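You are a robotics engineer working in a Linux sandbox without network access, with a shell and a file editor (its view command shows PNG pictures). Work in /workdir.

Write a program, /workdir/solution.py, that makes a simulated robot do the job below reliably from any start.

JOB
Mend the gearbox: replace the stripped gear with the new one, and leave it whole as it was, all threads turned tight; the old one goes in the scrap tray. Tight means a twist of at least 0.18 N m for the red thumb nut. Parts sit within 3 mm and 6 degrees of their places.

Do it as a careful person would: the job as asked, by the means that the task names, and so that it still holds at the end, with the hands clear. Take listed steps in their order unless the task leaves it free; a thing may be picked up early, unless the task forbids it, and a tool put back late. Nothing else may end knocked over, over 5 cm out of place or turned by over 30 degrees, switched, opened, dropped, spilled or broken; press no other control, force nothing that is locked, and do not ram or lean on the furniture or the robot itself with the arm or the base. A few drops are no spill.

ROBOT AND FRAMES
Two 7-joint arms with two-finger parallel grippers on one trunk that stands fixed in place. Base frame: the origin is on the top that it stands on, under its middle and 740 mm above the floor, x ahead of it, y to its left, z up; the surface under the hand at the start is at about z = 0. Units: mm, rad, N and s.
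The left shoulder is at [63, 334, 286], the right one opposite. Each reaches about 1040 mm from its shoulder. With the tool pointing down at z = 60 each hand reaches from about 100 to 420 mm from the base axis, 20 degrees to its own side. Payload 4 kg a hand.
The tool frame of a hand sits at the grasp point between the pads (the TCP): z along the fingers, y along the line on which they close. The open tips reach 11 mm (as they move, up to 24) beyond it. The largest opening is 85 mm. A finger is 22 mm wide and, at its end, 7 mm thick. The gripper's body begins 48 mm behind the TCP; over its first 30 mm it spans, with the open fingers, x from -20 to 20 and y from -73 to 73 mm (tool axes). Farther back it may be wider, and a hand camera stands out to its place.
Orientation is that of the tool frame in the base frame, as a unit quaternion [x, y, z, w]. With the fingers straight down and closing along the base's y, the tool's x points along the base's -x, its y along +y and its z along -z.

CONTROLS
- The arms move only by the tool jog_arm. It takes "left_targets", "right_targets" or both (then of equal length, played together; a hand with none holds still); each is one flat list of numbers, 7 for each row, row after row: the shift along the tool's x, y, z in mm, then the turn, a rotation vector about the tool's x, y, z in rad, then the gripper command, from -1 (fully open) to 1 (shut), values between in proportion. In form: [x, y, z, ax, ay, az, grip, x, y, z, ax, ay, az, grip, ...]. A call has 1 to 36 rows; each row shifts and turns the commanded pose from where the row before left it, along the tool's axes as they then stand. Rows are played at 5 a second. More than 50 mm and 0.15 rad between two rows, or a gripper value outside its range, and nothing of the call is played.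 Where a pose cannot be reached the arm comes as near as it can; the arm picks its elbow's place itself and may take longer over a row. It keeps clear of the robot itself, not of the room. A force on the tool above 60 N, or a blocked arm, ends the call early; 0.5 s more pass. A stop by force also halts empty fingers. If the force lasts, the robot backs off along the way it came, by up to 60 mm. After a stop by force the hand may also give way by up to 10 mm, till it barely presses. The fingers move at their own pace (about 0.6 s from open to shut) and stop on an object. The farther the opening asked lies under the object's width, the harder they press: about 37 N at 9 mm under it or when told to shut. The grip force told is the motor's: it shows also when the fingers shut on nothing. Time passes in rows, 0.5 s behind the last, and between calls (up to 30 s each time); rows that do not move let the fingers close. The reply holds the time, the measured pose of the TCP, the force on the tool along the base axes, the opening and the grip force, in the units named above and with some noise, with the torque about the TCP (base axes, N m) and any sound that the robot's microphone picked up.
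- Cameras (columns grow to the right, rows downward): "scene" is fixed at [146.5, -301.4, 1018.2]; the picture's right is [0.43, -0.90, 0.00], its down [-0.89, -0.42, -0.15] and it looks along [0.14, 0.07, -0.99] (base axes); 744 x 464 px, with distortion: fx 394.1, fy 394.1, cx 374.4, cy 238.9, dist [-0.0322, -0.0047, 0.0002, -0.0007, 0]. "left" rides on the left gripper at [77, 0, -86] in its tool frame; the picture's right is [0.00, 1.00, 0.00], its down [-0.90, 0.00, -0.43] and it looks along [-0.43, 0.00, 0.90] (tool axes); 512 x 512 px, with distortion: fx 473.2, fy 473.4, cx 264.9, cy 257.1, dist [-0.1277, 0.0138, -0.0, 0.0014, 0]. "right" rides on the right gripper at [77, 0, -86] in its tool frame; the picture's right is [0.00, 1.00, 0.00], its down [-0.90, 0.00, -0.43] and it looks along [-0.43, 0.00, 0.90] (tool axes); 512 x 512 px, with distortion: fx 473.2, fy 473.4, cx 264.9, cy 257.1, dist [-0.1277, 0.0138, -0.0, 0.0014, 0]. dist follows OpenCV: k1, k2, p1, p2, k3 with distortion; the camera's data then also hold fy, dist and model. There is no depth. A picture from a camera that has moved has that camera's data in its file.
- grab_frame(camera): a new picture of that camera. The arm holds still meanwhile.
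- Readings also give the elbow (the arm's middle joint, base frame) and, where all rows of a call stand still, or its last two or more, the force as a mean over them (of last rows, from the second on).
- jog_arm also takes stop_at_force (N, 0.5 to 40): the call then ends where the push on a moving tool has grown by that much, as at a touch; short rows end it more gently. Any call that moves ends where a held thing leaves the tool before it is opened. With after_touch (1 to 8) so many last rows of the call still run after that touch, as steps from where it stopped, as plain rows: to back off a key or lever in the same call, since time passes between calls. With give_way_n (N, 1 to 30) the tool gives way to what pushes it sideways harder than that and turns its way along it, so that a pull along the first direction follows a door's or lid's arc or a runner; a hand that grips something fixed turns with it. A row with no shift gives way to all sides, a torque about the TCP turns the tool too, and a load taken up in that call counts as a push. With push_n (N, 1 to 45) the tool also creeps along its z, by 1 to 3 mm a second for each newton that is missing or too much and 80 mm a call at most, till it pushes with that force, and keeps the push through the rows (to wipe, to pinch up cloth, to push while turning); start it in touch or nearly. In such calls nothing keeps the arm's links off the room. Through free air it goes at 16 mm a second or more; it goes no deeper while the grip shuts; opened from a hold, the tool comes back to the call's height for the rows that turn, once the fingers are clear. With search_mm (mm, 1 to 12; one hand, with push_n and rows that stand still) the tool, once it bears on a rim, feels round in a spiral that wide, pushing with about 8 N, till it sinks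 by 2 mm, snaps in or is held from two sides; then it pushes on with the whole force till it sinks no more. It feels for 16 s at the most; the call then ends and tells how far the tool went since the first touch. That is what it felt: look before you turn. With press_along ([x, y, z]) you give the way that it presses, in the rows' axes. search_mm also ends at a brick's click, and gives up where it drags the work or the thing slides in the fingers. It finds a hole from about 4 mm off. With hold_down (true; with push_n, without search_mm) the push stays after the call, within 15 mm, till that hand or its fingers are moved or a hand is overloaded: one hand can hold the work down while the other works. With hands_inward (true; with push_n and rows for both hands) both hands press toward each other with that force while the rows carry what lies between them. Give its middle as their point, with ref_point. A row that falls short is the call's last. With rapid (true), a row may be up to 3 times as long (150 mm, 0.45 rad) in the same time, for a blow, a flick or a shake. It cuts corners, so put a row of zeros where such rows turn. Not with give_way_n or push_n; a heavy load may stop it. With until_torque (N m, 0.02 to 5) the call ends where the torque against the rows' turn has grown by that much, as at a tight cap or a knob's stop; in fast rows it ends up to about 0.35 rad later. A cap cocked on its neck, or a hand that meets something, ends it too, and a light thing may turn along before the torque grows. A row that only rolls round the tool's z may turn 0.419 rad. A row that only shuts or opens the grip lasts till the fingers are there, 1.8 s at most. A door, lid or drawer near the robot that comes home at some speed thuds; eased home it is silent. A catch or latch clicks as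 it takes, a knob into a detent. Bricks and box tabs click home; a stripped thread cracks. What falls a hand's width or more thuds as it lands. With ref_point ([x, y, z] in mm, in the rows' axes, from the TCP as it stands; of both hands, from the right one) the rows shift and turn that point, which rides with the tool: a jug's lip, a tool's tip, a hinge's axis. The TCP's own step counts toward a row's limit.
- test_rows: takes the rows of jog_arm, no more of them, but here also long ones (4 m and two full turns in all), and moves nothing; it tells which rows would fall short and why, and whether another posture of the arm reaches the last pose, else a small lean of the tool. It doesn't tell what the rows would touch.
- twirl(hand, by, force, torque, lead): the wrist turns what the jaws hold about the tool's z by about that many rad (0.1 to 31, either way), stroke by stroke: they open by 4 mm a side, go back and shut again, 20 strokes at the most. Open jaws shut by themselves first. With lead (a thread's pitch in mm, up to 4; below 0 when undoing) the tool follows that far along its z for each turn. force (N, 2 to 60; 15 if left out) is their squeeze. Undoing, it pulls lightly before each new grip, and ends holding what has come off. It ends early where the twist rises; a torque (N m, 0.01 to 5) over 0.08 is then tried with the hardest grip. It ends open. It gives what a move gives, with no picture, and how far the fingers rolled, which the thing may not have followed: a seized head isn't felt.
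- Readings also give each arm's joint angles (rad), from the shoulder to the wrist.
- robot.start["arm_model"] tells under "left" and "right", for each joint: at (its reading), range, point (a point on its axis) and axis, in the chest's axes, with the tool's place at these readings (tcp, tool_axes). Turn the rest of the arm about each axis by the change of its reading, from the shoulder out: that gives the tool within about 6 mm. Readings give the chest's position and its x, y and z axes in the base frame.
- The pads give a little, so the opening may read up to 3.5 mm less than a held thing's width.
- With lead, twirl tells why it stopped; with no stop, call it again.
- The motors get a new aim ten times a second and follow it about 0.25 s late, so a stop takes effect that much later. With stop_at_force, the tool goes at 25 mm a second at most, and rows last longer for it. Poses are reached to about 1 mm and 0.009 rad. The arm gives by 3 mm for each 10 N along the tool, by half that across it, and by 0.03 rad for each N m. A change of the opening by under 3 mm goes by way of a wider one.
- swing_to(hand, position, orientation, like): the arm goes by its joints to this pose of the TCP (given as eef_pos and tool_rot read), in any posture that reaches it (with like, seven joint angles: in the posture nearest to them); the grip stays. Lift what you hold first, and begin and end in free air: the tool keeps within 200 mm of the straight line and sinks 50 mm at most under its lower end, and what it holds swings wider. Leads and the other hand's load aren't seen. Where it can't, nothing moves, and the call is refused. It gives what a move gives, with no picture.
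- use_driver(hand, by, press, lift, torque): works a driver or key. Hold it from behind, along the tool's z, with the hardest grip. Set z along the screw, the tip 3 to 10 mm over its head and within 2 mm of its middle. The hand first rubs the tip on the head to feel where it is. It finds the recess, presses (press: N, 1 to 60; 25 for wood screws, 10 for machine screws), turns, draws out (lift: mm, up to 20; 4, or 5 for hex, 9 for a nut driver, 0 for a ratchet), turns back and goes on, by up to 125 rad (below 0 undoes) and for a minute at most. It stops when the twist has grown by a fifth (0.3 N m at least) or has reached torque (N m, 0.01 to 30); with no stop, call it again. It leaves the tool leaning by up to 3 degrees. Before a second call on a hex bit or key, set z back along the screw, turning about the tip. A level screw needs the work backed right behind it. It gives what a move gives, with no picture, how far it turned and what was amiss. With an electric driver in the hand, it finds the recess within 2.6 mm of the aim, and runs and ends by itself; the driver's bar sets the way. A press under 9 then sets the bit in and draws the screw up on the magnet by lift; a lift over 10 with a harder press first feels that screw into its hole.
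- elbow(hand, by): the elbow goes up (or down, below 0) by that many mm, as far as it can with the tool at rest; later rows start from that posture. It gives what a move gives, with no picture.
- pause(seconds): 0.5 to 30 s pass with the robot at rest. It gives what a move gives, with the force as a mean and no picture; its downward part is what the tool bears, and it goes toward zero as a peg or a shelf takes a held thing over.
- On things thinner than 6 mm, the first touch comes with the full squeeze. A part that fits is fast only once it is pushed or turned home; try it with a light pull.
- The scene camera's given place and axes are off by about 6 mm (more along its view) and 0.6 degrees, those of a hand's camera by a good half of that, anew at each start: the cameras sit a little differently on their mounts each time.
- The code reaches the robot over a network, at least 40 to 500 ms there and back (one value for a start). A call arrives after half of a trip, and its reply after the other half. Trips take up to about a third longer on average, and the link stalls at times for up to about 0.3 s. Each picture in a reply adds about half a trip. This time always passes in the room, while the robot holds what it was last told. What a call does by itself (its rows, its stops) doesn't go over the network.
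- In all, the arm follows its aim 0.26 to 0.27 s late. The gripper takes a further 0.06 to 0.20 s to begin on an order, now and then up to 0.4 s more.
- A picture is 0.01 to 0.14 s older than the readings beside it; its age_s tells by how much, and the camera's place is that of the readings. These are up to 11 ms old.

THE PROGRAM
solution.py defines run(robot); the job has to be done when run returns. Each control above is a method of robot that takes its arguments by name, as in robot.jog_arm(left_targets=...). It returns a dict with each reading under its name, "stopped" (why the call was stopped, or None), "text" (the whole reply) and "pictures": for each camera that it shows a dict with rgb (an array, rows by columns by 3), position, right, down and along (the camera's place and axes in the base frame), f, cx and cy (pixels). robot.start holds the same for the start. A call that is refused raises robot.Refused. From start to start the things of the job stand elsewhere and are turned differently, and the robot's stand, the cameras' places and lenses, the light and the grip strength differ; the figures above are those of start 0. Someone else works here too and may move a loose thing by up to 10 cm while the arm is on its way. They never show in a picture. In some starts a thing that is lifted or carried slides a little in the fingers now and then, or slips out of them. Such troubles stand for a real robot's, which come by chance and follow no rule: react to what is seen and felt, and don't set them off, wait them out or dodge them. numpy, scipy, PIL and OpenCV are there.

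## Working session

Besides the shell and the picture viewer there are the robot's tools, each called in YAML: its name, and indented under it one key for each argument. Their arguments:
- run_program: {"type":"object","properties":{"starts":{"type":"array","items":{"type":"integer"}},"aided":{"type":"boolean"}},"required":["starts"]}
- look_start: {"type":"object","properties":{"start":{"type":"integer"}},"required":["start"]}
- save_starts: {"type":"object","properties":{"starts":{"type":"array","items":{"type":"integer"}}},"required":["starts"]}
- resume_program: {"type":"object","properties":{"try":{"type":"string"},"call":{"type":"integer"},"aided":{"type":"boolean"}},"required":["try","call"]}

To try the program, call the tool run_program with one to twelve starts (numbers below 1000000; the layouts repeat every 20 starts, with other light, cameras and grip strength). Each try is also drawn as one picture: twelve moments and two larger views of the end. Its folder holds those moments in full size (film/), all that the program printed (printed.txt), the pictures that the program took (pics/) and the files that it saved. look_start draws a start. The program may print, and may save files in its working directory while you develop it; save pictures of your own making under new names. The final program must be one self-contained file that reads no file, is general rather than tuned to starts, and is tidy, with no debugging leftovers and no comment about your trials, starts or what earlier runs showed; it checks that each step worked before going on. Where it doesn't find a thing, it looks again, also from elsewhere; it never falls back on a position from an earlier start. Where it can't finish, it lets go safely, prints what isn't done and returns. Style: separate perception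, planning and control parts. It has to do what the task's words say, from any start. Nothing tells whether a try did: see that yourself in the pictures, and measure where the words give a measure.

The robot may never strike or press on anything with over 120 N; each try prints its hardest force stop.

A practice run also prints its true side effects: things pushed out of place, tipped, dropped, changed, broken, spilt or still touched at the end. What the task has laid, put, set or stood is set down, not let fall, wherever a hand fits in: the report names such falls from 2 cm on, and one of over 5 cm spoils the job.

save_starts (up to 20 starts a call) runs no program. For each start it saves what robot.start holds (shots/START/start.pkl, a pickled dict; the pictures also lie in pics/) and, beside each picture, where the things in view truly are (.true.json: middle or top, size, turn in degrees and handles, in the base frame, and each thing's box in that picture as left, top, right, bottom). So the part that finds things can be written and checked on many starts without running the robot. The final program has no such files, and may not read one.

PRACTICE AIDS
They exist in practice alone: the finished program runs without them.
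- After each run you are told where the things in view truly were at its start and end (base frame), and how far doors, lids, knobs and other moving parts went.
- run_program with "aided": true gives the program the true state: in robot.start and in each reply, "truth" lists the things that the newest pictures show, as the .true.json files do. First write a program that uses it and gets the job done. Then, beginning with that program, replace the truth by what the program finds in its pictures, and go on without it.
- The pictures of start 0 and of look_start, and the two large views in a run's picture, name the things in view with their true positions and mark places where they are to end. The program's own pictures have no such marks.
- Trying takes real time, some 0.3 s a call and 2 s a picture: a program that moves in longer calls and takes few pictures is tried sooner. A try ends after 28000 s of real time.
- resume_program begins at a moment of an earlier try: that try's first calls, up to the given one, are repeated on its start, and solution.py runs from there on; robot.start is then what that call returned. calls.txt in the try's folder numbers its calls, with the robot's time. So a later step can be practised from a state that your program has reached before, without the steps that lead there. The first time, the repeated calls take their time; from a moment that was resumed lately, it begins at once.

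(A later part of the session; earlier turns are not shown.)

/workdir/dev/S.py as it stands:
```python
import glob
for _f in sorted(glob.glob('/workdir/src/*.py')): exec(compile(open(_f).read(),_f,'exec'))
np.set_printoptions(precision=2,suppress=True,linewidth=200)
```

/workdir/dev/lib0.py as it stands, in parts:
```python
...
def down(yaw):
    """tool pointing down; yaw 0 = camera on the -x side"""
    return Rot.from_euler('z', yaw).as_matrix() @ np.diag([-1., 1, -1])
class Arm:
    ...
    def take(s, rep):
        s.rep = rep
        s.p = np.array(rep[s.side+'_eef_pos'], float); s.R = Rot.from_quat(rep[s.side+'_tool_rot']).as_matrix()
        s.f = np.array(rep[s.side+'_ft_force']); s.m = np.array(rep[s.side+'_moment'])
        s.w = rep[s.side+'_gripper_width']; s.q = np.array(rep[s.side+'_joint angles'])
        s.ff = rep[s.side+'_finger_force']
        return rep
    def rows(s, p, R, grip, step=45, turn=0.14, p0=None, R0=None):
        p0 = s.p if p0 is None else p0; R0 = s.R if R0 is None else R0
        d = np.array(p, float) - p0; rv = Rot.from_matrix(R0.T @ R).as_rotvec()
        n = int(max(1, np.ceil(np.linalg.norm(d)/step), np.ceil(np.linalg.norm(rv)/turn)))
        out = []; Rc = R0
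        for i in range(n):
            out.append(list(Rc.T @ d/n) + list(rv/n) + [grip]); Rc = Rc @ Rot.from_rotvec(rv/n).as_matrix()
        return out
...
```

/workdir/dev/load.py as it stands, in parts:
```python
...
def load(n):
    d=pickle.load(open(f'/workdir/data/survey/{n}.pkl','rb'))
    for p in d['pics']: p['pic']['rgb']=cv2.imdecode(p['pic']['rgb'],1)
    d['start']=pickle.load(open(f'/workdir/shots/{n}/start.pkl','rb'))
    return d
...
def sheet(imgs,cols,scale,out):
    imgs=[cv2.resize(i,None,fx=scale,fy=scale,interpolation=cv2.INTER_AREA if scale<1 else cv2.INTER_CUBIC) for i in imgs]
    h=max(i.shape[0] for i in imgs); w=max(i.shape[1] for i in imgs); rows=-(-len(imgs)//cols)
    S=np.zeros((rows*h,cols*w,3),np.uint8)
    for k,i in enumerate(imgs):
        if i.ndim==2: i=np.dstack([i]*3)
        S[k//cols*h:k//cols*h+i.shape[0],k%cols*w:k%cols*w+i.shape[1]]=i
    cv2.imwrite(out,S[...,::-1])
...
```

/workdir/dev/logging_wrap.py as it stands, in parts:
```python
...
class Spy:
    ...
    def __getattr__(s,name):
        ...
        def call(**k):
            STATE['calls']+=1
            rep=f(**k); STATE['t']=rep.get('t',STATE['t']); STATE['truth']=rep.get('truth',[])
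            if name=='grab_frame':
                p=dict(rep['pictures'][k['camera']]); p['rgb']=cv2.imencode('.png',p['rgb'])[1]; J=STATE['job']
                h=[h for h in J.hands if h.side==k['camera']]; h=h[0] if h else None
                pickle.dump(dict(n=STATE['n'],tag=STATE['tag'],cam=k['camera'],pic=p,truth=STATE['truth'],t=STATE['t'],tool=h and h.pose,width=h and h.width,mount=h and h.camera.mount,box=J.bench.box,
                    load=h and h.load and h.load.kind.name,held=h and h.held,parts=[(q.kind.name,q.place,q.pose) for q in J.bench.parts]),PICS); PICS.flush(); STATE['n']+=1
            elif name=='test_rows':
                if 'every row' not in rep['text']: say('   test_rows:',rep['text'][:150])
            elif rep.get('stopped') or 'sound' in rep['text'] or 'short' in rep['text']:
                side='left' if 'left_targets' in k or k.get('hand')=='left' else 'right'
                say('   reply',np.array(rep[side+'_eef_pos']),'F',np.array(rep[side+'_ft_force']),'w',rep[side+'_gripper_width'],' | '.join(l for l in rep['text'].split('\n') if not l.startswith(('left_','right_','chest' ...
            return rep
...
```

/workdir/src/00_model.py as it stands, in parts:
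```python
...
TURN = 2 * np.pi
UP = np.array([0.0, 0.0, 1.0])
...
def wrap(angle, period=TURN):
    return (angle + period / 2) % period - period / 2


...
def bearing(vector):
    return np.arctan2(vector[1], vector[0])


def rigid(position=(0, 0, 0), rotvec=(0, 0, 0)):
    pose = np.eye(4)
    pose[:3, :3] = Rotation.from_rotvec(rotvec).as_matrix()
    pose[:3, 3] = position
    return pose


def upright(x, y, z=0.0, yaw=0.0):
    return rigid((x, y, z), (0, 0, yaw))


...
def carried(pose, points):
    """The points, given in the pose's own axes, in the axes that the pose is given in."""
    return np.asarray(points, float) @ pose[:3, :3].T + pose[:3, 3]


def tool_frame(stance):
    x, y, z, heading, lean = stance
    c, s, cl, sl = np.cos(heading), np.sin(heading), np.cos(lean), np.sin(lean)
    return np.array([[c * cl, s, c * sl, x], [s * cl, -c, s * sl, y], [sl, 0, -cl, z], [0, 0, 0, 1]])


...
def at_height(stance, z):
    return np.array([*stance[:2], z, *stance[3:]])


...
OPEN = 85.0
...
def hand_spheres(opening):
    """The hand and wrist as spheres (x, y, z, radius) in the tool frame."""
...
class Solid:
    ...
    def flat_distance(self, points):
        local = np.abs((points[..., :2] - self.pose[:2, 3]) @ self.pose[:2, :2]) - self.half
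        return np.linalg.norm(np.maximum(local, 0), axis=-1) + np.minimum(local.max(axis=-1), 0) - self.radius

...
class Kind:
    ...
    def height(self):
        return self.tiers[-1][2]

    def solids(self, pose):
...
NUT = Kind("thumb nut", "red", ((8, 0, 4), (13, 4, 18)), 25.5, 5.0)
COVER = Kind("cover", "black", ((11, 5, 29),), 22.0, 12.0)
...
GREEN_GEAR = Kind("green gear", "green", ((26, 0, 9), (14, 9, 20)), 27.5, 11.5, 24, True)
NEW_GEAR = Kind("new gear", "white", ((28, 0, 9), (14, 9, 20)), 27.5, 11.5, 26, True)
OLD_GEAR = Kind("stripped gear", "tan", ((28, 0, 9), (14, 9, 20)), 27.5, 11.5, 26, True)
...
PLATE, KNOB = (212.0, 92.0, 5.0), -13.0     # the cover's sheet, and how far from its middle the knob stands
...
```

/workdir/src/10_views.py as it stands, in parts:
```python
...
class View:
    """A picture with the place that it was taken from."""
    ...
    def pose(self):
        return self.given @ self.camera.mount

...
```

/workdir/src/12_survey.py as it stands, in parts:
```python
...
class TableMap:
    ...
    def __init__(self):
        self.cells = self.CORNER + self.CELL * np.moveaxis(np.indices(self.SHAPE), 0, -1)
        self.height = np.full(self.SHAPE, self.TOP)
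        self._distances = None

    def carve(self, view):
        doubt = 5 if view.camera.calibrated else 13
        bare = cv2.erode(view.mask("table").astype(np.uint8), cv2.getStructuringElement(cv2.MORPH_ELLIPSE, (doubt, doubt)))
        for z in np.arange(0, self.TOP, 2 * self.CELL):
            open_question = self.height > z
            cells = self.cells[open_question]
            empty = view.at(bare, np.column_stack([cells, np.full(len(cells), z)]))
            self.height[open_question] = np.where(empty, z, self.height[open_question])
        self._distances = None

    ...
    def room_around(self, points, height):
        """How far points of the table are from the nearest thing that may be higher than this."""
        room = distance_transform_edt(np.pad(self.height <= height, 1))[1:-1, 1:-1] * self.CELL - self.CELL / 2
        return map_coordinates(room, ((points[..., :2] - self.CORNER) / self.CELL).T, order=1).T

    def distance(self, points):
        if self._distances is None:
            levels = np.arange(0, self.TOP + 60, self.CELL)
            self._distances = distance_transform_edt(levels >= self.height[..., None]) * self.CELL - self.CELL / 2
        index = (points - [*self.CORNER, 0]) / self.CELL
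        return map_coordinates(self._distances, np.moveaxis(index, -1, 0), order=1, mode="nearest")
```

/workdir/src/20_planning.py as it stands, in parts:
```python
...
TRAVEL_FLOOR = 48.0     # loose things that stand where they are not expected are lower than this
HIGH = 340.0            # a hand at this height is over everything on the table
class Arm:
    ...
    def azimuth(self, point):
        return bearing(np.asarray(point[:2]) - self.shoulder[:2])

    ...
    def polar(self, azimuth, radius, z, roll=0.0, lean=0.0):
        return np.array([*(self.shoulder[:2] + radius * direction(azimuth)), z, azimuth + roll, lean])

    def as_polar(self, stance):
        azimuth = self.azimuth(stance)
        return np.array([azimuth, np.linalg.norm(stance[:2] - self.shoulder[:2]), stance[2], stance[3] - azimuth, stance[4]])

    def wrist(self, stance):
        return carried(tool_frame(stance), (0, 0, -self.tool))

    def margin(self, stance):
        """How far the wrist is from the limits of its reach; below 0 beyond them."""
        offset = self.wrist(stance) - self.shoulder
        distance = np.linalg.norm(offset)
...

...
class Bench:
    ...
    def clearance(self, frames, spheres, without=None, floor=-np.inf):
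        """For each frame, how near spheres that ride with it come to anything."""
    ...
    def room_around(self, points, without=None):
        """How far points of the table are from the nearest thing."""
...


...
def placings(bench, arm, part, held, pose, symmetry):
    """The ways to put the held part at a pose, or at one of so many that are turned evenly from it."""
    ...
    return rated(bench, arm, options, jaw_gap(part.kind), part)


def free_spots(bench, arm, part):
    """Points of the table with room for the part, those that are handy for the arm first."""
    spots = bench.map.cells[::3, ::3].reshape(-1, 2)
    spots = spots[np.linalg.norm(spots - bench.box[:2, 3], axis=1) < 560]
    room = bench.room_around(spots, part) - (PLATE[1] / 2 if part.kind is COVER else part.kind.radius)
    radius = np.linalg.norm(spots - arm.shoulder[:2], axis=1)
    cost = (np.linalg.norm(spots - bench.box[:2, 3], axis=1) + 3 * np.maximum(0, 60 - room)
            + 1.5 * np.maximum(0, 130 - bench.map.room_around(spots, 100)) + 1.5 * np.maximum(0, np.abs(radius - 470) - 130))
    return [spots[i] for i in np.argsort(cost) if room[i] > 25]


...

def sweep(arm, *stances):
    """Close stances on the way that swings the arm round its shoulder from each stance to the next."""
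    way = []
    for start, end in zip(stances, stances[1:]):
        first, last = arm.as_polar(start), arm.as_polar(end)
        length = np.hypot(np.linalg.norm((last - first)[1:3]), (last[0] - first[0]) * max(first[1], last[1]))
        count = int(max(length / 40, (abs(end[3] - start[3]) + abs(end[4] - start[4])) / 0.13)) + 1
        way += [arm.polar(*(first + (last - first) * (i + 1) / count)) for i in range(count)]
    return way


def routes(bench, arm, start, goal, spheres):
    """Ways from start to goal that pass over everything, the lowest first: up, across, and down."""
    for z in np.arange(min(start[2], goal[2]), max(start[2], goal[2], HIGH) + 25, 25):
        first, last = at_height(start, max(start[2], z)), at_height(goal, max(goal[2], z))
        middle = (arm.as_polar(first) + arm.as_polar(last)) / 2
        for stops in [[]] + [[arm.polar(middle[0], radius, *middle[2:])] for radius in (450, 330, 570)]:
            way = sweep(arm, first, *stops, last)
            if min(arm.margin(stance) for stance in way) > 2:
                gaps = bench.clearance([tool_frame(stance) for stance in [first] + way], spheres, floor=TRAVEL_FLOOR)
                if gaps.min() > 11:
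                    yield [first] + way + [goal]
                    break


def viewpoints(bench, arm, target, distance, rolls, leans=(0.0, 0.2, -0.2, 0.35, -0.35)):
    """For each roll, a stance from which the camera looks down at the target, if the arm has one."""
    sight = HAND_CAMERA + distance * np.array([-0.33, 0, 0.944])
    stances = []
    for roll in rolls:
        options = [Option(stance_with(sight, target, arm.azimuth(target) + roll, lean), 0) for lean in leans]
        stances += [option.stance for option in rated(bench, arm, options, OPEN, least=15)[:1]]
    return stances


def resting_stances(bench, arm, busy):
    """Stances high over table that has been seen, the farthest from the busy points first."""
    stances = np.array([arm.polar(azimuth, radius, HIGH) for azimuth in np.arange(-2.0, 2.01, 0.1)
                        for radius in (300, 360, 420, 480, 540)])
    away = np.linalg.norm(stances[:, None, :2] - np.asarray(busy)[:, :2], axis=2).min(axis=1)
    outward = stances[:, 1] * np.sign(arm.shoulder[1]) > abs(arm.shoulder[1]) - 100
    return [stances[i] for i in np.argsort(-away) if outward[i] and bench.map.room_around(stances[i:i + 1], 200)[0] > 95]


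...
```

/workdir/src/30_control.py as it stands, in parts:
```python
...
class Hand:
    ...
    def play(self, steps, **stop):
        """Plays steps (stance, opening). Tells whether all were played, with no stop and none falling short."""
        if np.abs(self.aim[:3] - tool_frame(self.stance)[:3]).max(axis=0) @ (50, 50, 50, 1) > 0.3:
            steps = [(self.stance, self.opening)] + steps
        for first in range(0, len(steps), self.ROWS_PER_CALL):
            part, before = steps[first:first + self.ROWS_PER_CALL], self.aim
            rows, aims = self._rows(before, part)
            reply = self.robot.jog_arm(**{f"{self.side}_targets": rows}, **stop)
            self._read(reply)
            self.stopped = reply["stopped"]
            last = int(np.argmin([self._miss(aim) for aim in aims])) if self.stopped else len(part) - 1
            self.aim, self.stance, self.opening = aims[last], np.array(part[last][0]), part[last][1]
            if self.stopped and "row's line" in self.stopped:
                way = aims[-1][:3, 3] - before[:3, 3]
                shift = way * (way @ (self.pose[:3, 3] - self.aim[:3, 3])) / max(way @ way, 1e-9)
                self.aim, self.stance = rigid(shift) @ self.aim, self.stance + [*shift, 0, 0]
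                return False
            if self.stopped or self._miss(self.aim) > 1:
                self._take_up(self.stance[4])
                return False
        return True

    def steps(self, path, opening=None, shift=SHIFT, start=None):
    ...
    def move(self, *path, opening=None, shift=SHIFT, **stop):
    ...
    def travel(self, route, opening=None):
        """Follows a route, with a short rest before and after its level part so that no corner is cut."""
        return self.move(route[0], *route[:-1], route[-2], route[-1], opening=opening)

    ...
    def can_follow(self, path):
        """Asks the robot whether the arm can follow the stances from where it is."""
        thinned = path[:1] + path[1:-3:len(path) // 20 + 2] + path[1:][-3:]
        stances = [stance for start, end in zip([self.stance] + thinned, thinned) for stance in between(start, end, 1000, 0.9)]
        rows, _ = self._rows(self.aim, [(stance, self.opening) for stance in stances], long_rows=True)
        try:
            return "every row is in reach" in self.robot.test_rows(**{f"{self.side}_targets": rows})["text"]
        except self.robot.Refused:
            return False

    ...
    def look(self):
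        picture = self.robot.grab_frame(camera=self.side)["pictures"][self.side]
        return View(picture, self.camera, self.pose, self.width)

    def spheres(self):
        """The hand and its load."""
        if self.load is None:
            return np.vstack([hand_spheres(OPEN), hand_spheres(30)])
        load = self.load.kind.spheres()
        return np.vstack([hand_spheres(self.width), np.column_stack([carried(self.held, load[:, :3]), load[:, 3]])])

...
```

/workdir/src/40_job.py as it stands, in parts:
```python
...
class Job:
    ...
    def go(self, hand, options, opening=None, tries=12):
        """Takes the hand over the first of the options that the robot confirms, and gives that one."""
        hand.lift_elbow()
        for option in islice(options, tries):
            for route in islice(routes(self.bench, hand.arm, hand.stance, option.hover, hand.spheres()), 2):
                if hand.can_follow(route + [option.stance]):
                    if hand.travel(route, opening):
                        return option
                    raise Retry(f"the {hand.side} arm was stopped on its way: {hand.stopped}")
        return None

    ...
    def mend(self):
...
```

```bash
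cd /workdir/dev; cat > fake.py <<'E'
from S import *; from load import load,ALL,sheet
import sys,time,pickle,traceback,os
class Fake:
    class Refused(Exception): pass
    def __init__(s,start):
        s.start=start; s.t=0; s.pose={k:rigid(start[k+'_eef_pos'],Rotation.from_quat(start[k+'_tool_rot']).as_rotvec()) for k in ('left','right')}
        s.w={'left':85.,'right':85.}; s.job=None; s.trail=[]; s.turn=0; s.last=None
    def rep(s,stopped=None,fz=0):
        r=dict(stopped=stopped,text='',t=s.t)
        for h in s.job.hands:
            k=h.side; P=s.pose[k]; st=np.array([*P[:3,3],bearing(P[:2,1])+TURN/4,np.arctan2(P[2,0],-P[2,2])]); wr=h.arm.wrist(st); al=wr-h.arm.shoulder
            up=np.cross(al,np.cross(UP,al)); roll=wrap(st[3]-h.arm.azimuth(st))
            r.update({k+'_eef_pos':P[:3,3].copy(),k+'_tool_rot':Rotation.from_matrix(P[:3,:3]).as_quat(),k+'_ft_force':[0,0,fz],k+'_gripper_width':s.w[k],k+'_joint angles':[0]*6+[roll*h.arm.roll_sign],k+'_elbow':h.arm.shoulder+al/2+200*up/np.linalg.norm(up)})
        return r
    def jog_arm(s,left_targets=None,right_targets=None,stop_at_force=None,until_torque=None,**k):
        side='left' if left_targets else 'right'; rows=np.reshape(left_targets or right_targets,(-1,7)); h=[h for h in s.job.hands if h.side==side][0]
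        assert len(rows)<=36; s.t+=.8
        for r in rows:
            if np.linalg.norm(r[:3])>50 or (np.linalg.norm(r[3:6])>.15 and (np.abs(r[[0,1,3,4]]).max()>0 or abs(r[5])>.419)): raise s.Refused(str(r))
        for r in rows:
            P0=s.pose[side]; P=P0@rigid(r[:3],r[3:6]); s.t+=max(.2,np.linalg.norm(r[:3])/25 if stop_at_force else 0)
            w=(1-r[6])/2*85; near=min((p for p in s.job.bench.parts if p.pose is not None),key=lambda p:np.linalg.norm(carried(p.pose,(0,0,p.kind.grip_height))-carried(P,(0,0,24))))
            s.w[side]=max(w,(h.load or near).kind.grip_width)
            if h.load and stop_at_force and P[2,3]<P0[2,3]:
                L=P@h.held; onseat=np.linalg.norm(L[:2,3]-h.load.seat[:2,3])<2; T=s.job.bench.tray
                floor=(79 if h.load.kind is NUT else h.load.seat[2,3]) if onseat else 4 if np.linalg.norm(L[:2,3]-T[:2,3])<40 else 0
                if L[2,3]<floor: P[2,3]+=floor-L[2,3]; s.pose[side]=P; s.turn=0; return s.rep("row's line")
            if h.load and h.load.kind is NUT and r[6]==1 and np.linalg.norm((P@h.held)[:2,3]-h.load.seat[:2,3])<2 and P[2,3]<115:
                if h.load.place=='seat':
                    if s.last is not h.load: s.turn=0; s.last=h.load
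                    s.turn-=r[5]
                else:
                    s.turn+=r[5]
                    if until_torque and s.turn>35: s.pose[side]=P; return s.rep('torque')
            s.pose[side]=P; s.trail.append(P[:3,3].copy())
        att=h.load and h.load.kind is NUT and P[2,3]<118 and P[2,3]>0 and ((s.turn<34) if h.load.place=='seat' else s.turn>1)
        return s.rep(None,-6 if att else 0)
    def test_rows(s,left_targets=None,right_targets=None):
        assert len(left_targets or right_targets)<=36*7,len(left_targets or right_targets)/7
        return dict(text='every row is in reach')
    def elbow(s,**k): return s.rep()
def dry(n):
    d=load(n); F=Fake(d['start']); J=F.job=Job(F); B=J.bench; H={h.side:h for h in J.hands}
    cams={'scene':J.scene_camera,**{k:h.camera for k,h in H.items()}}
    vs=[View(p['pic'],cams[p['cam']],p['tool'],p['width']) for p in d['pics']]; vs[12:12]=[View(d['start']['pictures']['scene'],cams['scene'])]
    sc=iter(vs[12:14]); 
    def scene(): v=next(sc); B.map.carve(v); return v
    def pano(h):
        r=vs[:6] if h.side=='left' else vs[6:12]
        for v in r: B.map.carve(v)
        az,rad=h.arm.as_polar(h.stance)[:2]; h.move(h.arm.polar(az,np.clip(rad,330,420),HIGH)); return r
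    J.scene,J.panorama=scene,pano; cnt=[0]
    def look(): cnt[0]+=1; return vs[14+cnt[0]%len(vs[14:])]
    for h in J.hands: h.look=look
    g=d['truth']['new gear']; J.first_sight=lambda v:upright(*g['centre'][:2],0,np.radians(g['yaw']))
    J.sight=lambda v,p:p.pose; J.note_hold=J.check_hold=lambda h:None
    marks=[]; lg=J.let_go; co=J.close_on; log=[]
    def let_go(h,place,o): p=h.load; lg(h,place,o); marks.append(p.kind.solids(p.pose)); log.append('>%s%.1f/%.2f'%(place[:2],h.arm.as_polar(o.stance)[3],o.stance[4]))
    def close_on(h,p,o): co(h,p,o); log.append('| %s %s r%.1f c%.1f'%(p.kind.name[:3],h.side[0],h.arm.as_polar(o.stance)[3],o.cost))
    J.let_go,J.close_on=let_go,close_on; t0=time.time()
    try: J.mend()
    except Exception: traceback.print_exc(limit=-3)
    print(n,J.main.side,'views',cnt[0],'sim %.0f cpu %.0f'%(F.t,time.time()-t0),' '.join(log))
    k=5; im=cv2.resize(cv2.applyColorMap((B.map.height/288*255).astype(np.uint8),cv2.COLORMAP_BONE),None,fx=k,fy=k,interpolation=0)
    X=np.moveaxis(np.indices(im.shape[:2]),0,-1)/k*8+B.map.CORNER-4
    for sol in B.solids()+sum(marks,[]): im[np.abs(sol.flat_distance(X))<1.5]=(255,200,0)
    tr=((np.array(F.trail)[:,1::-1]-B.map.CORNER[::-1]+4)/8*k).astype(np.int32)
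    for a,b in zip(tr,tr[1:]):
        if np.linalg.norm(a-b)<40: cv2.line(im,tuple(a.tolist()),tuple(b.tolist()),(0,200,0),1)
    return im[::-1,::-1][100:,150:-150]
if __name__=='__main__':
    ims=[dry(int(n)) for n in sys.argv[2:]]; sheet(ims,2,0.85,sys.argv[1])
E
python3 fake.py a.png 7 4
```

```text
Traceback (most recent call last):
  File "/workdir/src/30_control.py", line 90, in move
    return self.play(self.steps(path, opening, shift), **stop)
           ~~~~~~~~~^^^^^^^^^^^^^^^^^^^^^^^^^^^^^^^^^^^^^^^^^^
  File "/workdir/src/30_control.py", line 66, in play
    reply = self.robot.jog_arm(**{f"{self.side}_targets": rows}, **stop)
  File "/workdir/dev/fake.py", line 22, in jog_arm
    w=(1-r[6])/2*85; near=min((p for p in s.job.bench.parts if p.pose is not None),key=lambda p:np.linalg.norm(carried(p.pose,(0,0,p.kind.grip_height))-carried(P,(0,0,24))))
                          ~~~^^^^^^^^^^^^^^^^^^^^^^^^^^^^^^^^^^^^^^^^^^^^^^^^^^^^^^^^^^^^^^^^^^^^^^^^^^^^^^^^^^^^^^^^^^^^^^^^^^^^^^^^^^^^^^^^^^^^^^^^^^^^^^^^^^^^^^^^^^^^^^^^
ValueError: min() iterable argument is empty
Traceback (most recent call last):
  File "/workdir/dev/fake.py", line 72, in <module>
    ims=[dry(int(n)) for n in sys.argv[2:]]; sheet(ims,2,0.85,sys.argv[1])
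         ~~~^^^^^^^^
  File "/workdir/dev/fake.py", line 63, in dry
    print(n,J.main.side,'views',cnt[0],'sim %.0f cpu %.0f'%(F.t,time.time()-t0),' '.join(log))
            ^^^^^^^^^^^
AttributeError: 'NoneType' object has no attribute 'side'
```

```bash
cd /workdir/dev; sed -i 's/carried(P,(0,0,24))))$/carried(P,(0,0,24))),default=Part(NUT))/' fake.py; python3 fake.py a.png 7 4
```

```text
7 right views 47 sim 789 cpu 18 | thu r r0.0 c0.0 >ta0.1/0.00 | thu r r0.0 c0.0 >ta0.1/0.00 | thu r r0.0 c0.0 >ta-0.8/0.00 | cov r r-1.2 c1.7 >ta0.3/-0.00 | lon r r0.4 c1.0 >ta0.1/0.00 | sho r r0.4 c2.1 >ta1.3/0.00 | ora r r0.0 c1.0 >ta0.5/-0.00 | gre r r0.1 c0.8 >ta0.4/-0.00 | str r r0.1 c1.5 >tr-0.3/-0.12 | new r r-0.8 c0.7 >se0.1/-0.00 | gre r r0.4 c0.4 >se0.4/-0.00 | ora r r-0.7 c0.6 >se-0.0/-0.00 | lon r r-0.3 c0.6 >se0.4/-0.00 | sho r r1.3 c0.9 >se0.4/-0.00 | cov r r0.3 c0.3 >se-1.2/-0.00 | thu r r0.1 c0.3 >se0.0/0.00 | thu r r0.3 c0.3
4 left views 37 sim 689 cpu 20 | thu l r0.0 c0.0 >ta0.5/0.00 | thu l r0.0 c0.0 >ta-0.1/0.00 | thu l r0.0 c0.0 >ta-0.5/0.24 | cov l r1.3 c1.8 >ta-1.3/0.00 | lon l r-0.3 c1.0 >ta-1.0/0.00 | sho l r-0.2 c2.1 >ta-0.3/0.00 | ora l r0.2 c1.2 >ta0.1/0.00 | gre l r0.0 c0.8 >ta-0.6/0.00 | str l r0.0 c0.8 >ta-0.8/0.00 | str r r1.3 c0.6 >tr0.7/0.00 | new l r-0.3 c0.3 >se-0.1/0.00 | gre l r-0.6 c0.7 >se-0.2/-0.00 | ora l r0.1 c0.3 >se0.0/0.00Traceback (most recent call last):
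  File "/workdir/src/40_job.py", line 382, in mend
    self.bring(part, "seat")
    ~~~~~~~~~~^^^^^^^^^^^^^^
  File "/workdir/src/40_job.py", line 361, in bring
    self.screw_on(part)
    ~~~~~~~~~~~~~^^^^^^
  File "/workdir/src/40_job.py", line 312, in screw_on
    raise Retry("the nut did not take the thread")
S.Retry: the nut did not take the thread
Traceback (most recent call last):
  File "/workdir/src/40_job.py", line 382, in mend
    self.bring(part, "seat")
    ~~~~~~~~~~^^^^^^^^^^^^^^
  File "/workdir/src/40_job.py", line 364, in bring
    self.lift(hand, self.grasp(hand, part, sorted(leans)))
                    ~~~~~~~~~~^^^^^^^^^^^^^^^^^^^^^^^^^^^
  File "/workdir/src/40_job.py", line 127, in grasp
    raise Retry(f"the {hand.side} hand has no way to the {kind.name}")
S.Retry: the left hand has no way to the long sleeve
```

View /workdir/dev/a.png

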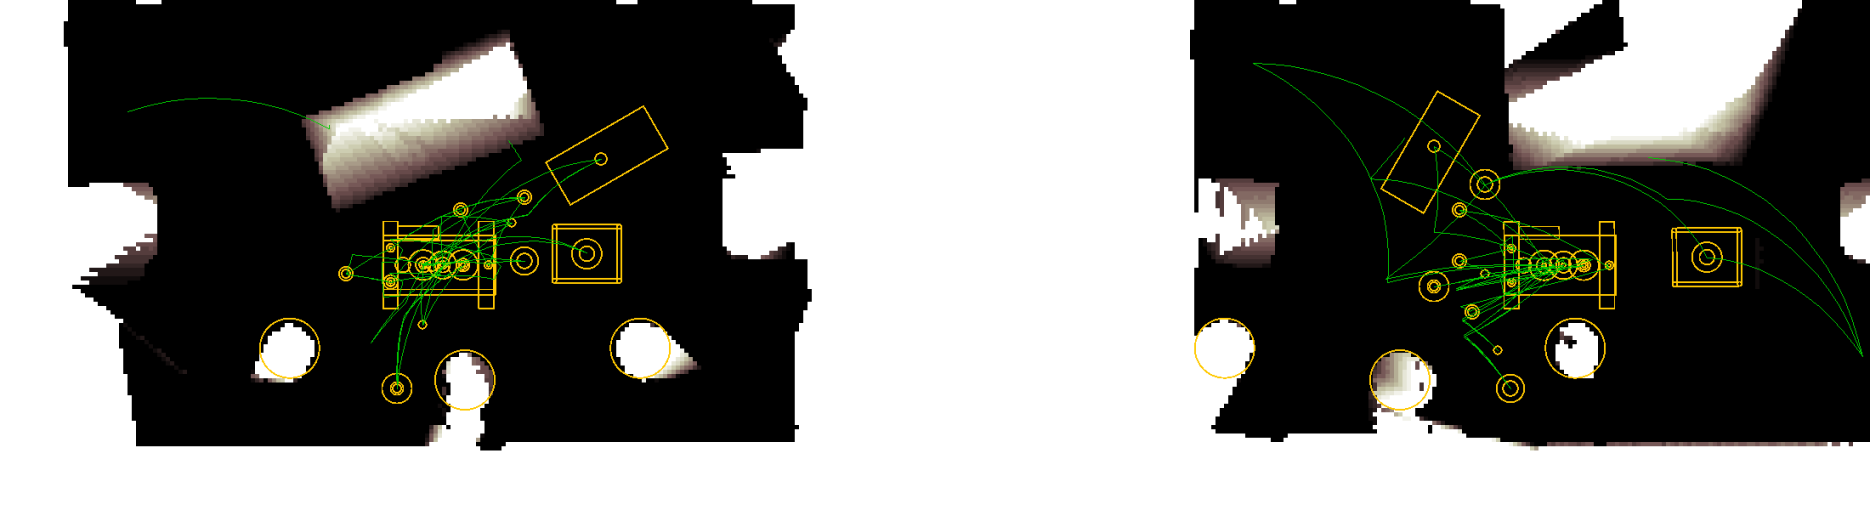

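```bash
cd /workdir; python3 - <<'E'
p='src/20_planning.py'; s=open(p).read()
a=s.index('def free_spots'); b=s.index('def sweep')
s=s[:a]+'''def free_spots(bench, arm, part, need):
    """Points of the table with so much room round the part, those that are handy for the arm first."""
    spots = bench.map.cells[::3, ::3].reshape(-1, 2)
    room = bench.room_around(spots, part) - (PLATE[1] / 2 if part.kind is COVER else part.kind.radius)
    radius = np.linalg.norm(spots - arm.shoulder[:2], axis=1)
    cost = (np.linalg.norm(spots - bench.box[:2, 3], axis=1) + 3 * np.maximum(0, 65 - room)
            + 2 * np.maximum(0, 150 - bench.map.room_around(spots, 100)) + 2 * np.maximum(0, np.abs(radius - 460) - 130)
            + 3 * np.maximum(0, arm.shoulder[0] + 110 - spots[:, 0]))
    return [spots[i] for i in np.argsort(cost) if room[i] > need and radius[i] < arm.farthest]


def parkings(bench, arm, part, held, accept=None):
    """Ways to set the held part down on free table, at one spot after another."""
    rim = carried(held, part.kind.spheres()[:, :3])
    for need in (45, 22):
        for spot in free_spots(bench, arm, part, need)[:200]:
            options = placings(bench, arm, part, held, upright(*spot), 12)
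            if options and part.kind is COVER:
                room = bench.room_around(np.array([carried(tool_frame(option.stance), rim) for option in options]), part)
                options = [option for option, gaps in zip(options, room) if gaps.min() > need]
            if options and (accept is None or accept(upright(*spot))):
                yield options[0]


'''+s[b:]
a=s.index('def routes'); b=s.index('def viewpoints')
s=s[:a]+'''def routes(bench, arm, start, goal, spheres):
    """Ways from start to goal that pass over everything, the lowest first: up, across, and down."""
    for detours in (False, True):
        for z in np.arange(min(start[2], goal[2]), max(start[2], goal[2], HIGH) + 25, 25):
            first, last = at_height(start, max(start[2], z)), at_height(goal, max(goal[2], z))
            if min(arm.margin(first), arm.margin(last)) < 0 and z > min(start[2], goal[2]):
                continue
            for stops in _stops(arm, first, last) if detours else [[]]:
                way = sweep(arm, first, *stops, last)
                if min(arm.margin(stance) for stance in way) > min(2, arm.margin(start)):
                    gaps = bench.clearance([tool_frame(stance) for stance in [first] + way], spheres, floor=TRAVEL_FLOOR)
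                    ends = bench.clearance([tool_frame(at_height(stance, max(z, HIGH - 60))) for stance in (first, last)], spheres)
                    if gaps.min() > np.clip(ends.min() - 2, 2, 11):
                        yield [first] + way + [goal]
                        break


def _stops(arm, first, last):
    """Stops on the way at which the hand does all its turning."""
    ends = np.array([arm.as_polar(first), arm.as_polar(last)])
    for share in (0.5, 0.0, 1.0):
        azimuth = ends[0, 0] + share * (ends[1, 0] - ends[0, 0])
        for radius in (450, 340, 560):
            yield [arm.polar(azimuth, radius, ends[:, 2].max(), *end[3:]) for end in ends]


'''+s[b:]
s=s.replace("200)[0] > 95]","200)[0] > 130]")
open(p,'w').write(s)
p='src/30_control.py'; s=open(p).read()
s=s.replace('''    def spheres(self):
        """The hand and its load."""
        if self.load is None:
            return np.vstack([hand_spheres(OPEN), hand_spheres(30)])
''','''    def spheres(self, opening=None):
        """The hand and its load."""
        if self.load is None:
            return hand_spheres(self.opening if opening is None else opening)
''')
s=s.replace('''        return self.move(route[0], *route[:-1], route[-2], route[-1], opening=opening)''','''        up = self.steps(route[:1])
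        return self.play(up + self.steps([route[0], *route[:-1], route[-2], route[-1]], opening, start=route[0]))''')
s=s.replace("route[0], *route[:-1], route[-2]","*route[:-1], route[-2]")
open(p,'w').write(s)
p='src/40_job.py'; s=open(p).read()
s=s.replace("option.hover, hand.spheres())","option.hover, hand.spheres(opening))")
open(p,'w').write(s)
p='src/12_survey.py'; s=open(p).read()
s=s.replace('''        room = distance_transform_edt(np.pad(self.height <= height, 1))[1:-1, 1:-1] * self.CELL - self.CELL / 2
        return map_coordinates(room, ((points[..., :2] - self.CORNER) / self.CELL).T, order=1).T''','''        if height not in self._known:
            self._known[height] = distance_transform_edt(np.pad(self.height <= height, 1))[1:-1, 1:-1]
        index = (points[..., :2] - self.CORNER) / self.CELL
        return (map_coordinates(self._known[height], np.moveaxis(index, -1, 0), order=1) - 0.5) * self.CELL''')
s=s.replace('''        if self._distances is None:
            levels = np.arange(0, self.TOP + 60, self.CELL)
            self._distances = distance_transform_edt(levels >= self.height[..., None]) * self.CELL - self.CELL / 2
        index = (points - [*self.CORNER, 0]) / self.CELL
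        return map_coordinates(self._distances, np.moveaxis(index, -1, 0), order=1, mode="nearest")''','''        """How far points of the room are from the nearest thing."""
        if "space" not in self._known:
            self._known["space"] = distance_transform_edt(np.arange(0, self.TOP + 120, self.CELL) >= self.height[..., None])
        index = (points - [*self.CORNER, 0]) / self.CELL
        return (map_coordinates(self._known["space"], np.moveaxis(index, -1, 0), order=1, mode="nearest") - 0.5) * self.CELL''')
s=s.replace("self._distances = None","self._known = {}")
s=s.replace('''            self.height[open_question] = np.where(empty, z, self.height[open_question])
        self._known = {}''','''            if empty.any():
                self.height[open_question] = np.where(empty, z, self.height[open_question])
                self._known = {}''')
open(p,'w').write(s)
p='dev/fake.py'; s=open(p).read()
s=s.replace("P[2,3]<118 and P[2,3]>0","P[2,3]<118 and r[6]==1 and len(rows)==3 and s.pull").replace("        assert len(rows)<=36; s.t+=.8","        assert len(rows)<=36; s.t+=.8\n        if np.abs(rows[:,2]).max()>.5: s.pull=rows[:,2].min()<-2.5 and rows[:,2].min()>-4")
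open(p,'w').write(s)
E
cd dev; (python3 fake.py a.png 7 4 0 1 5 6 > f1.txt 2>&1 &  python3 fake.py b.png 8 9 10 11 13 16 > f2.txt 2>&1; wait); cat f1.txt f2.txt
```

```text
7 right views 50 sim 904 cpu 15 | thu r r0.0 c0.0 >ta0.1/0.00 | thu r r0.0 c0.0 >ta-0.5/0.00 | thu r r0.0 c0.0 >ta-0.2/0.00 | cov r r-1.2 c1.7 >ta-1.2/-0.00 | lon r r0.4 c1.0 >ta-1.4/0.00 | sho r r0.4 c2.1 >ta-1.2/0.00 | ora r r0.0 c1.0 >ta-0.1/-0.00 | gre r r0.1 c0.8 >ta-0.2/-0.00 | str r r0.1 c1.5 >tr-0.3/-0.12 | new r r-0.8 c0.7 >se0.1/-0.00 | gre r r-0.2 c0.3 >se0.4/-0.00 | ora r r-0.1 c0.3 >se-0.1/-0.00 | lon r r0.6 c0.9 >se0.4/-0.00 | sho r r-1.2 c1.0 >se0.4/-0.00 | cov r r-1.2 c0.5 >se-1.2/-0.00 | thu r r0.1 c0.3 >se0.0/0.00 | thu r r0.9 c0.4 >se0.0/0.00 | thu r r0.0 c0.3 >se0.0/0.00
4 left views 49 sim 1103 cpu 15 | thu l r0.0 c0.0 >ta0.5/0.00 | thu l r0.0 c0.0 >ta-0.1/0.00 | thu l r0.0 c0.0 >ta-0.0/0.24 | cov l r1.3 c1.8 >ta-1.9/-0.00 | lon l r-0.3 c1.0 >ta-0.2/0.00 | sho l r-0.2 c2.1 >ta-0.5/0.00 | ora l r0.2 c1.2 >ta0.2/0.00 | gre l r0.0 c0.8 >ta0.0/0.00 | str l r0.0 c0.8 >ta-0.0/0.00 | str r r-0.3 c0.3 >tr0.7/0.00 | new l r-0.3 c0.3 >se-0.1/0.00 | gre l r0.0 c0.3 >se-0.2/0.00 | ora l r0.2 c0.3 >se0.0/-0.00 | lon l r0.2 c0.3 >se-0.3/0.00 | sho l r-0.5 c0.4 >se-0.2/0.00 | cov l r1.2 c0.5 >se-1.8/-0.00 | thu l r-0.4 c0.3 >se0.0/0.00 | thu l r0.1 c0.3 >se0.0/0.00 | thu l r-0.0 c1.7 >se0.0/0.24
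0 left views 50 sim 864 cpu 16 | thu l r0.0 c0.0 >ta0.4/0.00 | thu l r0.0 c0.0 >ta-0.2/0.00 | thu l r0.0 c0.0 >ta-0.6/0.00 | cov l r-1.2 c1.7 >ta0.1/-0.00 | lon l r0.4 c1.0 >ta-0.2/0.00 | sho l r0.4 c2.1 >ta0.3/0.00 | ora l r-0.0 c1.0 >ta0.4/-0.00 | gre l r0.1 c0.8 >ta-0.4/0.00 | str l r0.2 c2.2 >tr-0.0/0.24 | new l r1.9 c2.6 >se0.3/-0.24 | gre l r-0.4 c0.3 >se0.3/-0.00 | ora l r0.4 c0.5 >se-0.1/0.00 | lon l r-0.2 c0.3 >se0.4/-0.00 | sho l r0.3 c0.4 >se0.4/-0.00 | cov l r0.1 c0.5 >se-1.2/0.00 | thu l r-0.0 c0.3 >se0.0/0.00 | thu l r-0.4 c0.4 >se0.0/0.00 | thu l r-0.5 c0.4 >se0.0/0.00
1 left views 52 sim 921 cpu 16 | thu l r0.0 c0.0 >ta0.5/0.00 | thu l r0.0 c0.0 >ta-0.6/0.00 | thu l r0.3 c0.0 >ta-0.2/0.00 | cov l r1.3 c1.8 >ta2.6/0.00 | lon l r-0.3 c1.0 >ta-0.5/0.00 | sho l r-0.3 c2.1 >ta0.1/0.00 | ora l r0.2 c1.0 >ta0.6/0.00 | gre l r0.0 c0.8 >ta0.1/0.00 | str l r-0.0 c0.8 >ta-0.8/0.00 | str r r-0.8 c2.7 >tr0.6/-0.35 | new l r0.2 c0.3 >se-0.1/0.00 | gre l r0.1 c0.7 >se-0.2/0.00 | ora l r0.6 c0.3 >se0.0/0.00 | lon l r0.2 c0.4 >se-0.3/0.00 | sho l r0.5 c0.4 >se-0.3/0.00 | cov l r-0.6 c0.4 >se-1.8/0.00 | thu l r-0.0 c0.4 >se0.0/0.00 | thu l r-0.4 c0.4 >se0.0/0.00 | thu l r0.1 c0.3 >se0.3/0.00
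5 left views 51 sim 917 cpu 17 | thu l r0.0 c0.0 >ta0.5/-0.00 | thu l r-0.0 c0.0 >ta-0.1/-0.00 | thu l r0.3 c0.0 >ta-0.3/-0.00 | cov l r1.3 c1.8 >ta-1.9/-0.00 | lon l r-0.3 c1.0 >ta-0.0/0.00 | sho l r-0.3 c2.1 >ta0.6/0.00 | ora l r0.1 c1.0 >ta0.2/0.00 | gre l r0.0 c0.8 >ta0.2/0.00 | str l r-0.0 c0.8 >ta0.1/0.00 | str r r-0.1 c0.3 >tr0.6/0.00 | new l r-0.3 c0.3 >se-0.1/0.00 | gre l r0.2 c0.3 >se-0.2/-0.00 | ora l r0.2 c0.3 >se0.0/0.00 | lon l r-0.0 c0.3 >se-0.3/0.00 | sho l r0.6 c0.4 >se-0.3/-0.00 | cov l r1.2 c0.5 >se-1.8/-0.00 | thu l r-0.0 c0.4 >se0.0/0.00 | thu l r0.1 c0.3 >se-0.0/0.00 | thu l r0.1 c0.3 >se0.3/0.00
6 left views 50 sim 875 cpu 15 | thu l r0.0 c0.0 >ta0.2/0.00 | thu l r-0.0 c0.0 >ta1.3/0.00 | thu l r0.0 c0.0 >ta0.1/0.00 | cov l r-1.1 c1.7 >ta0.0/0.00 | lon l r0.5 c1.1 >ta0.2/0.00 | sho l r0.4 c2.1 >ta0.8/0.00 | ora l r0.0 c1.0 >ta1.2/0.00 | gre l r0.2 c0.8 >ta-1.0/-0.00 | str l r0.2 c1.5 >tr-2.1/-0.12 | new l r1.2 c0.7 >se0.3/0.00 | gre l r-1.0 c0.6 >se0.4/0.00 | ora l r1.2 c0.7 >se-0.1/0.00 | lon l r0.2 c0.3 >se0.5/0.00 | sho l r0.8 c0.5 >se0.4/0.00 | cov l r0.0 c1.8 >se-1.1/0.00 | thu l r0.2 c0.3 >se0.0/0.00 | thu l r1.5 c0.8 >se-0.0/0.00 | thu l r0.3 c0.3 >se0.0/0.00
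8 left views 49 sim 1097 cpu 14 | thu l r-0.0 c0.0 >ta0.5/-0.00 | thu l r0.0 c0.0 >ta-0.6/0.00 | thu l r0.0 c0.0 >ta0.3/0.24 | cov l r1.3 c1.8 >ta-1.5/-0.00 | lon l r-0.3 c1.0 >ta-0.2/0.00 | sho l r-0.2 c2.1 >ta-1.6/0.00 | ora l r0.2 c1.2 >ta-0.1/-0.00 | gre l r0.0 c0.8 >ta-0.4/-0.00 | str l r0.0 c0.8 >ta-1.3/-0.00 | str r r2.2 c1.4 >tr0.7/0.00 | new l r-0.2 c0.3 >se-0.1/-0.00 | gre l r-0.4 c0.7 >se-0.2/-0.00 | ora l r-0.1 c0.3 >se0.0/-0.00 | lon l r-0.2 c0.3 >se-0.3/0.00 | sho l r-1.6 c1.0 >se-0.2/0.00 | cov l r-1.5 c0.6 >se1.3/0.00 | thu l r0.0 c0.4 >se-0.0/0.00 | thu l r-0.3 c0.3 >se0.0/0.00 | thu l r-0.1 c1.7 >se0.0/0.24
9 right views 50 sim 899 cpu 17 | thu r r-0.0 c0.0 >ta0.1/-0.00 | thu r r0.0 c0.0 >ta0.6/-0.00 | thu r r-0.0 c0.0 >ta-0.2/-0.00 | cov r r-1.2 c1.7 >ta-0.2/0.00 | lon r r0.4 c1.0 >ta-0.1/-0.00 | sho r r0.4 c2.1 >ta-0.4/-0.00 | ora r r0.0 c1.0 >ta0.1/0.00 | gre r r0.1 c0.8 >ta0.0/0.00 | str r r0.1 c1.5 >tr-0.0/-0.12 | new r r0.2 c0.3 >se0.1/0.00 | gre r r0.0 c0.3 >se0.4/0.00 | ora r r0.1 c0.3 >se-0.1/0.00 | lon r r-0.1 c0.5 >se0.4/0.00 | sho r r-1.5 c0.8 >se0.4/0.00 | cov r r-0.2 c0.3 >se-1.2/0.00 | thu r r0.2 c0.3 >se-0.0/0.00 | thu r r0.4 c0.3 >se0.0/0.00 | thu r r0.1 c0.3 >se-0.0/0.00
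10 right views 50 sim 942 cpu 17 | thu r r-0.9 c0.0 >ta0.1/-0.00 | thu r r0.0 c0.0 >ta0.5/-0.00 | thu r r0.0 c0.0 >ta0.0/-0.00 | cov r r-1.3 c1.8 >ta-0.4/0.00 | lon r r0.2 c1.0 >ta0.2/-0.00 | sho r r0.2 c2.1 >ta0.6/0.00 | ora r r-0.1 c1.0 >ta0.2/0.00 | gre r r-0.0 c0.8 >ta1.0/0.00 | str r r-0.0 c1.5 >tr0.4/-0.12 | new r r-0.3 c0.5 >se0.0/0.00 | gre r r1.0 c0.5 >se0.2/-0.00 | ora r r-0.1 c0.3 >se0.1/-0.00 | lon r r0.2 c0.3 >se0.2/-0.00 | sho r r0.6 c0.4 >se0.2/-0.00 | cov r r-0.4 c0.3 >se-1.3/-0.00 | thu r r-0.1 c0.3 >se-0.9/0.00 | thu r r0.5 c0.4 >se0.0/0.00 | thu r r0.1 c0.5 >se0.0/0.00
11 left views 50 sim 896 cpu 17 | thu l r-0.0 c0.0 >ta-0.5/-0.00 | thu l r0.0 c0.0 >ta1.4/-0.00 | thu l r-0.0 c0.0 >ta-0.6/-0.00 | cov l r-1.2 c1.7 >ta1.9/0.00 | lon l r0.4 c1.0 >ta0.1/0.00 | sho l r0.4 c2.1 >ta0.4/0.00 | ora l r-0.0 c1.0 >ta-0.0/0.00 | gre l r0.1 c0.8 >ta-0.8/0.00 | str l r0.2 c2.2 >tr-0.0/0.24 | new l r0.2 c0.4 >se0.1/0.00 | gre l r-0.8 c0.4 >se0.4/-0.00 | ora l r-0.0 c0.5 >se0.1/0.00 | lon l r0.1 c0.3 >se0.4/0.00 | sho l r0.4 c0.4 >se0.4/0.00 | cov l r-1.2 c0.5 >se2.0/0.00 | thu l r-0.2 c0.3 >se-0.0/0.00 | thu l r1.5 c0.8 >se0.0/0.00 | thu l r-0.5 c0.8 >se-0.0/0.00
13 right views 50 sim 923 cpu 17 | thu r r-0.7 c0.0 >ta-0.1/0.00 | thu r r0.0 c0.0 >ta-0.2/0.00 | thu r r0.0 c0.0 >ta-0.1/0.00 | cov r r-1.3 c1.8 >ta-0.8/-0.00 | lon r r0.3 c1.0 >ta-0.8/0.00 | sho r r0.3 c2.1 >ta-0.2/0.00 | ora r r-0.0 c1.0 >ta-0.4/0.00 | gre r r0.1 c0.8 >ta0.2/0.00 | str r r0.0 c0.8 >tr-0.9/0.00 | new r r0.8 c4.2 >se0.3/0.35 | gre r r0.2 c0.5 >se0.2/0.00 | ora r r-0.4 c0.3 >se-0.1/-0.00 | lon r r-0.8 c0.5 >se0.3/0.00 | sho r r0.2 c0.3 >se0.3/-0.00 | cov r r-0.8 c0.4 >se-1.3/0.00 | thu r r-0.3 c0.3 >se-0.7/0.00 | thu r r-0.1 c0.3 >se0.0/0.00 | thu r r0.0 c0.3 >se0.0/0.00
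16 right views 50 sim 888 cpu 16 | thu r r0.0 c0.0 >ta-1.7/0.00 | thu r r0.0 c0.0 >ta0.7/0.00 | thu r r0.0 c0.0 >ta-0.2/0.00 | cov r r1.2 c1.7 >ta-0.1/0.00 | lon r r-0.4 c1.0 >ta1.2/-0.00 | sho r r-0.4 c2.1 >ta-0.8/-0.00 | ora r r-0.1 c1.0 >ta-0.0/-0.00 | gre r r-0.2 c0.8 >ta0.3/-0.00 | str r r-0.1 c0.8 >tr0.7/-0.00 | new r r1.1 c1.5 >se-0.2/0.00 | gre r r0.3 c0.7 >se-0.4/-0.00 | ora r r-0.0 c1.0 >se0.1/-0.12 | lon r r1.2 c1.4 >se-0.4/-0.12 | sho r r-0.8 c0.5 >se-0.4/-0.00 | cov r r-0.1 c0.9 >se1.2/0.00 | thu r r0.1 c0.7 >se0.0/0.00 | thu r r1.0 c0.6 >se0.0/0.00 | thu r r-0.2 c0.4 >se0.0/0.00
```

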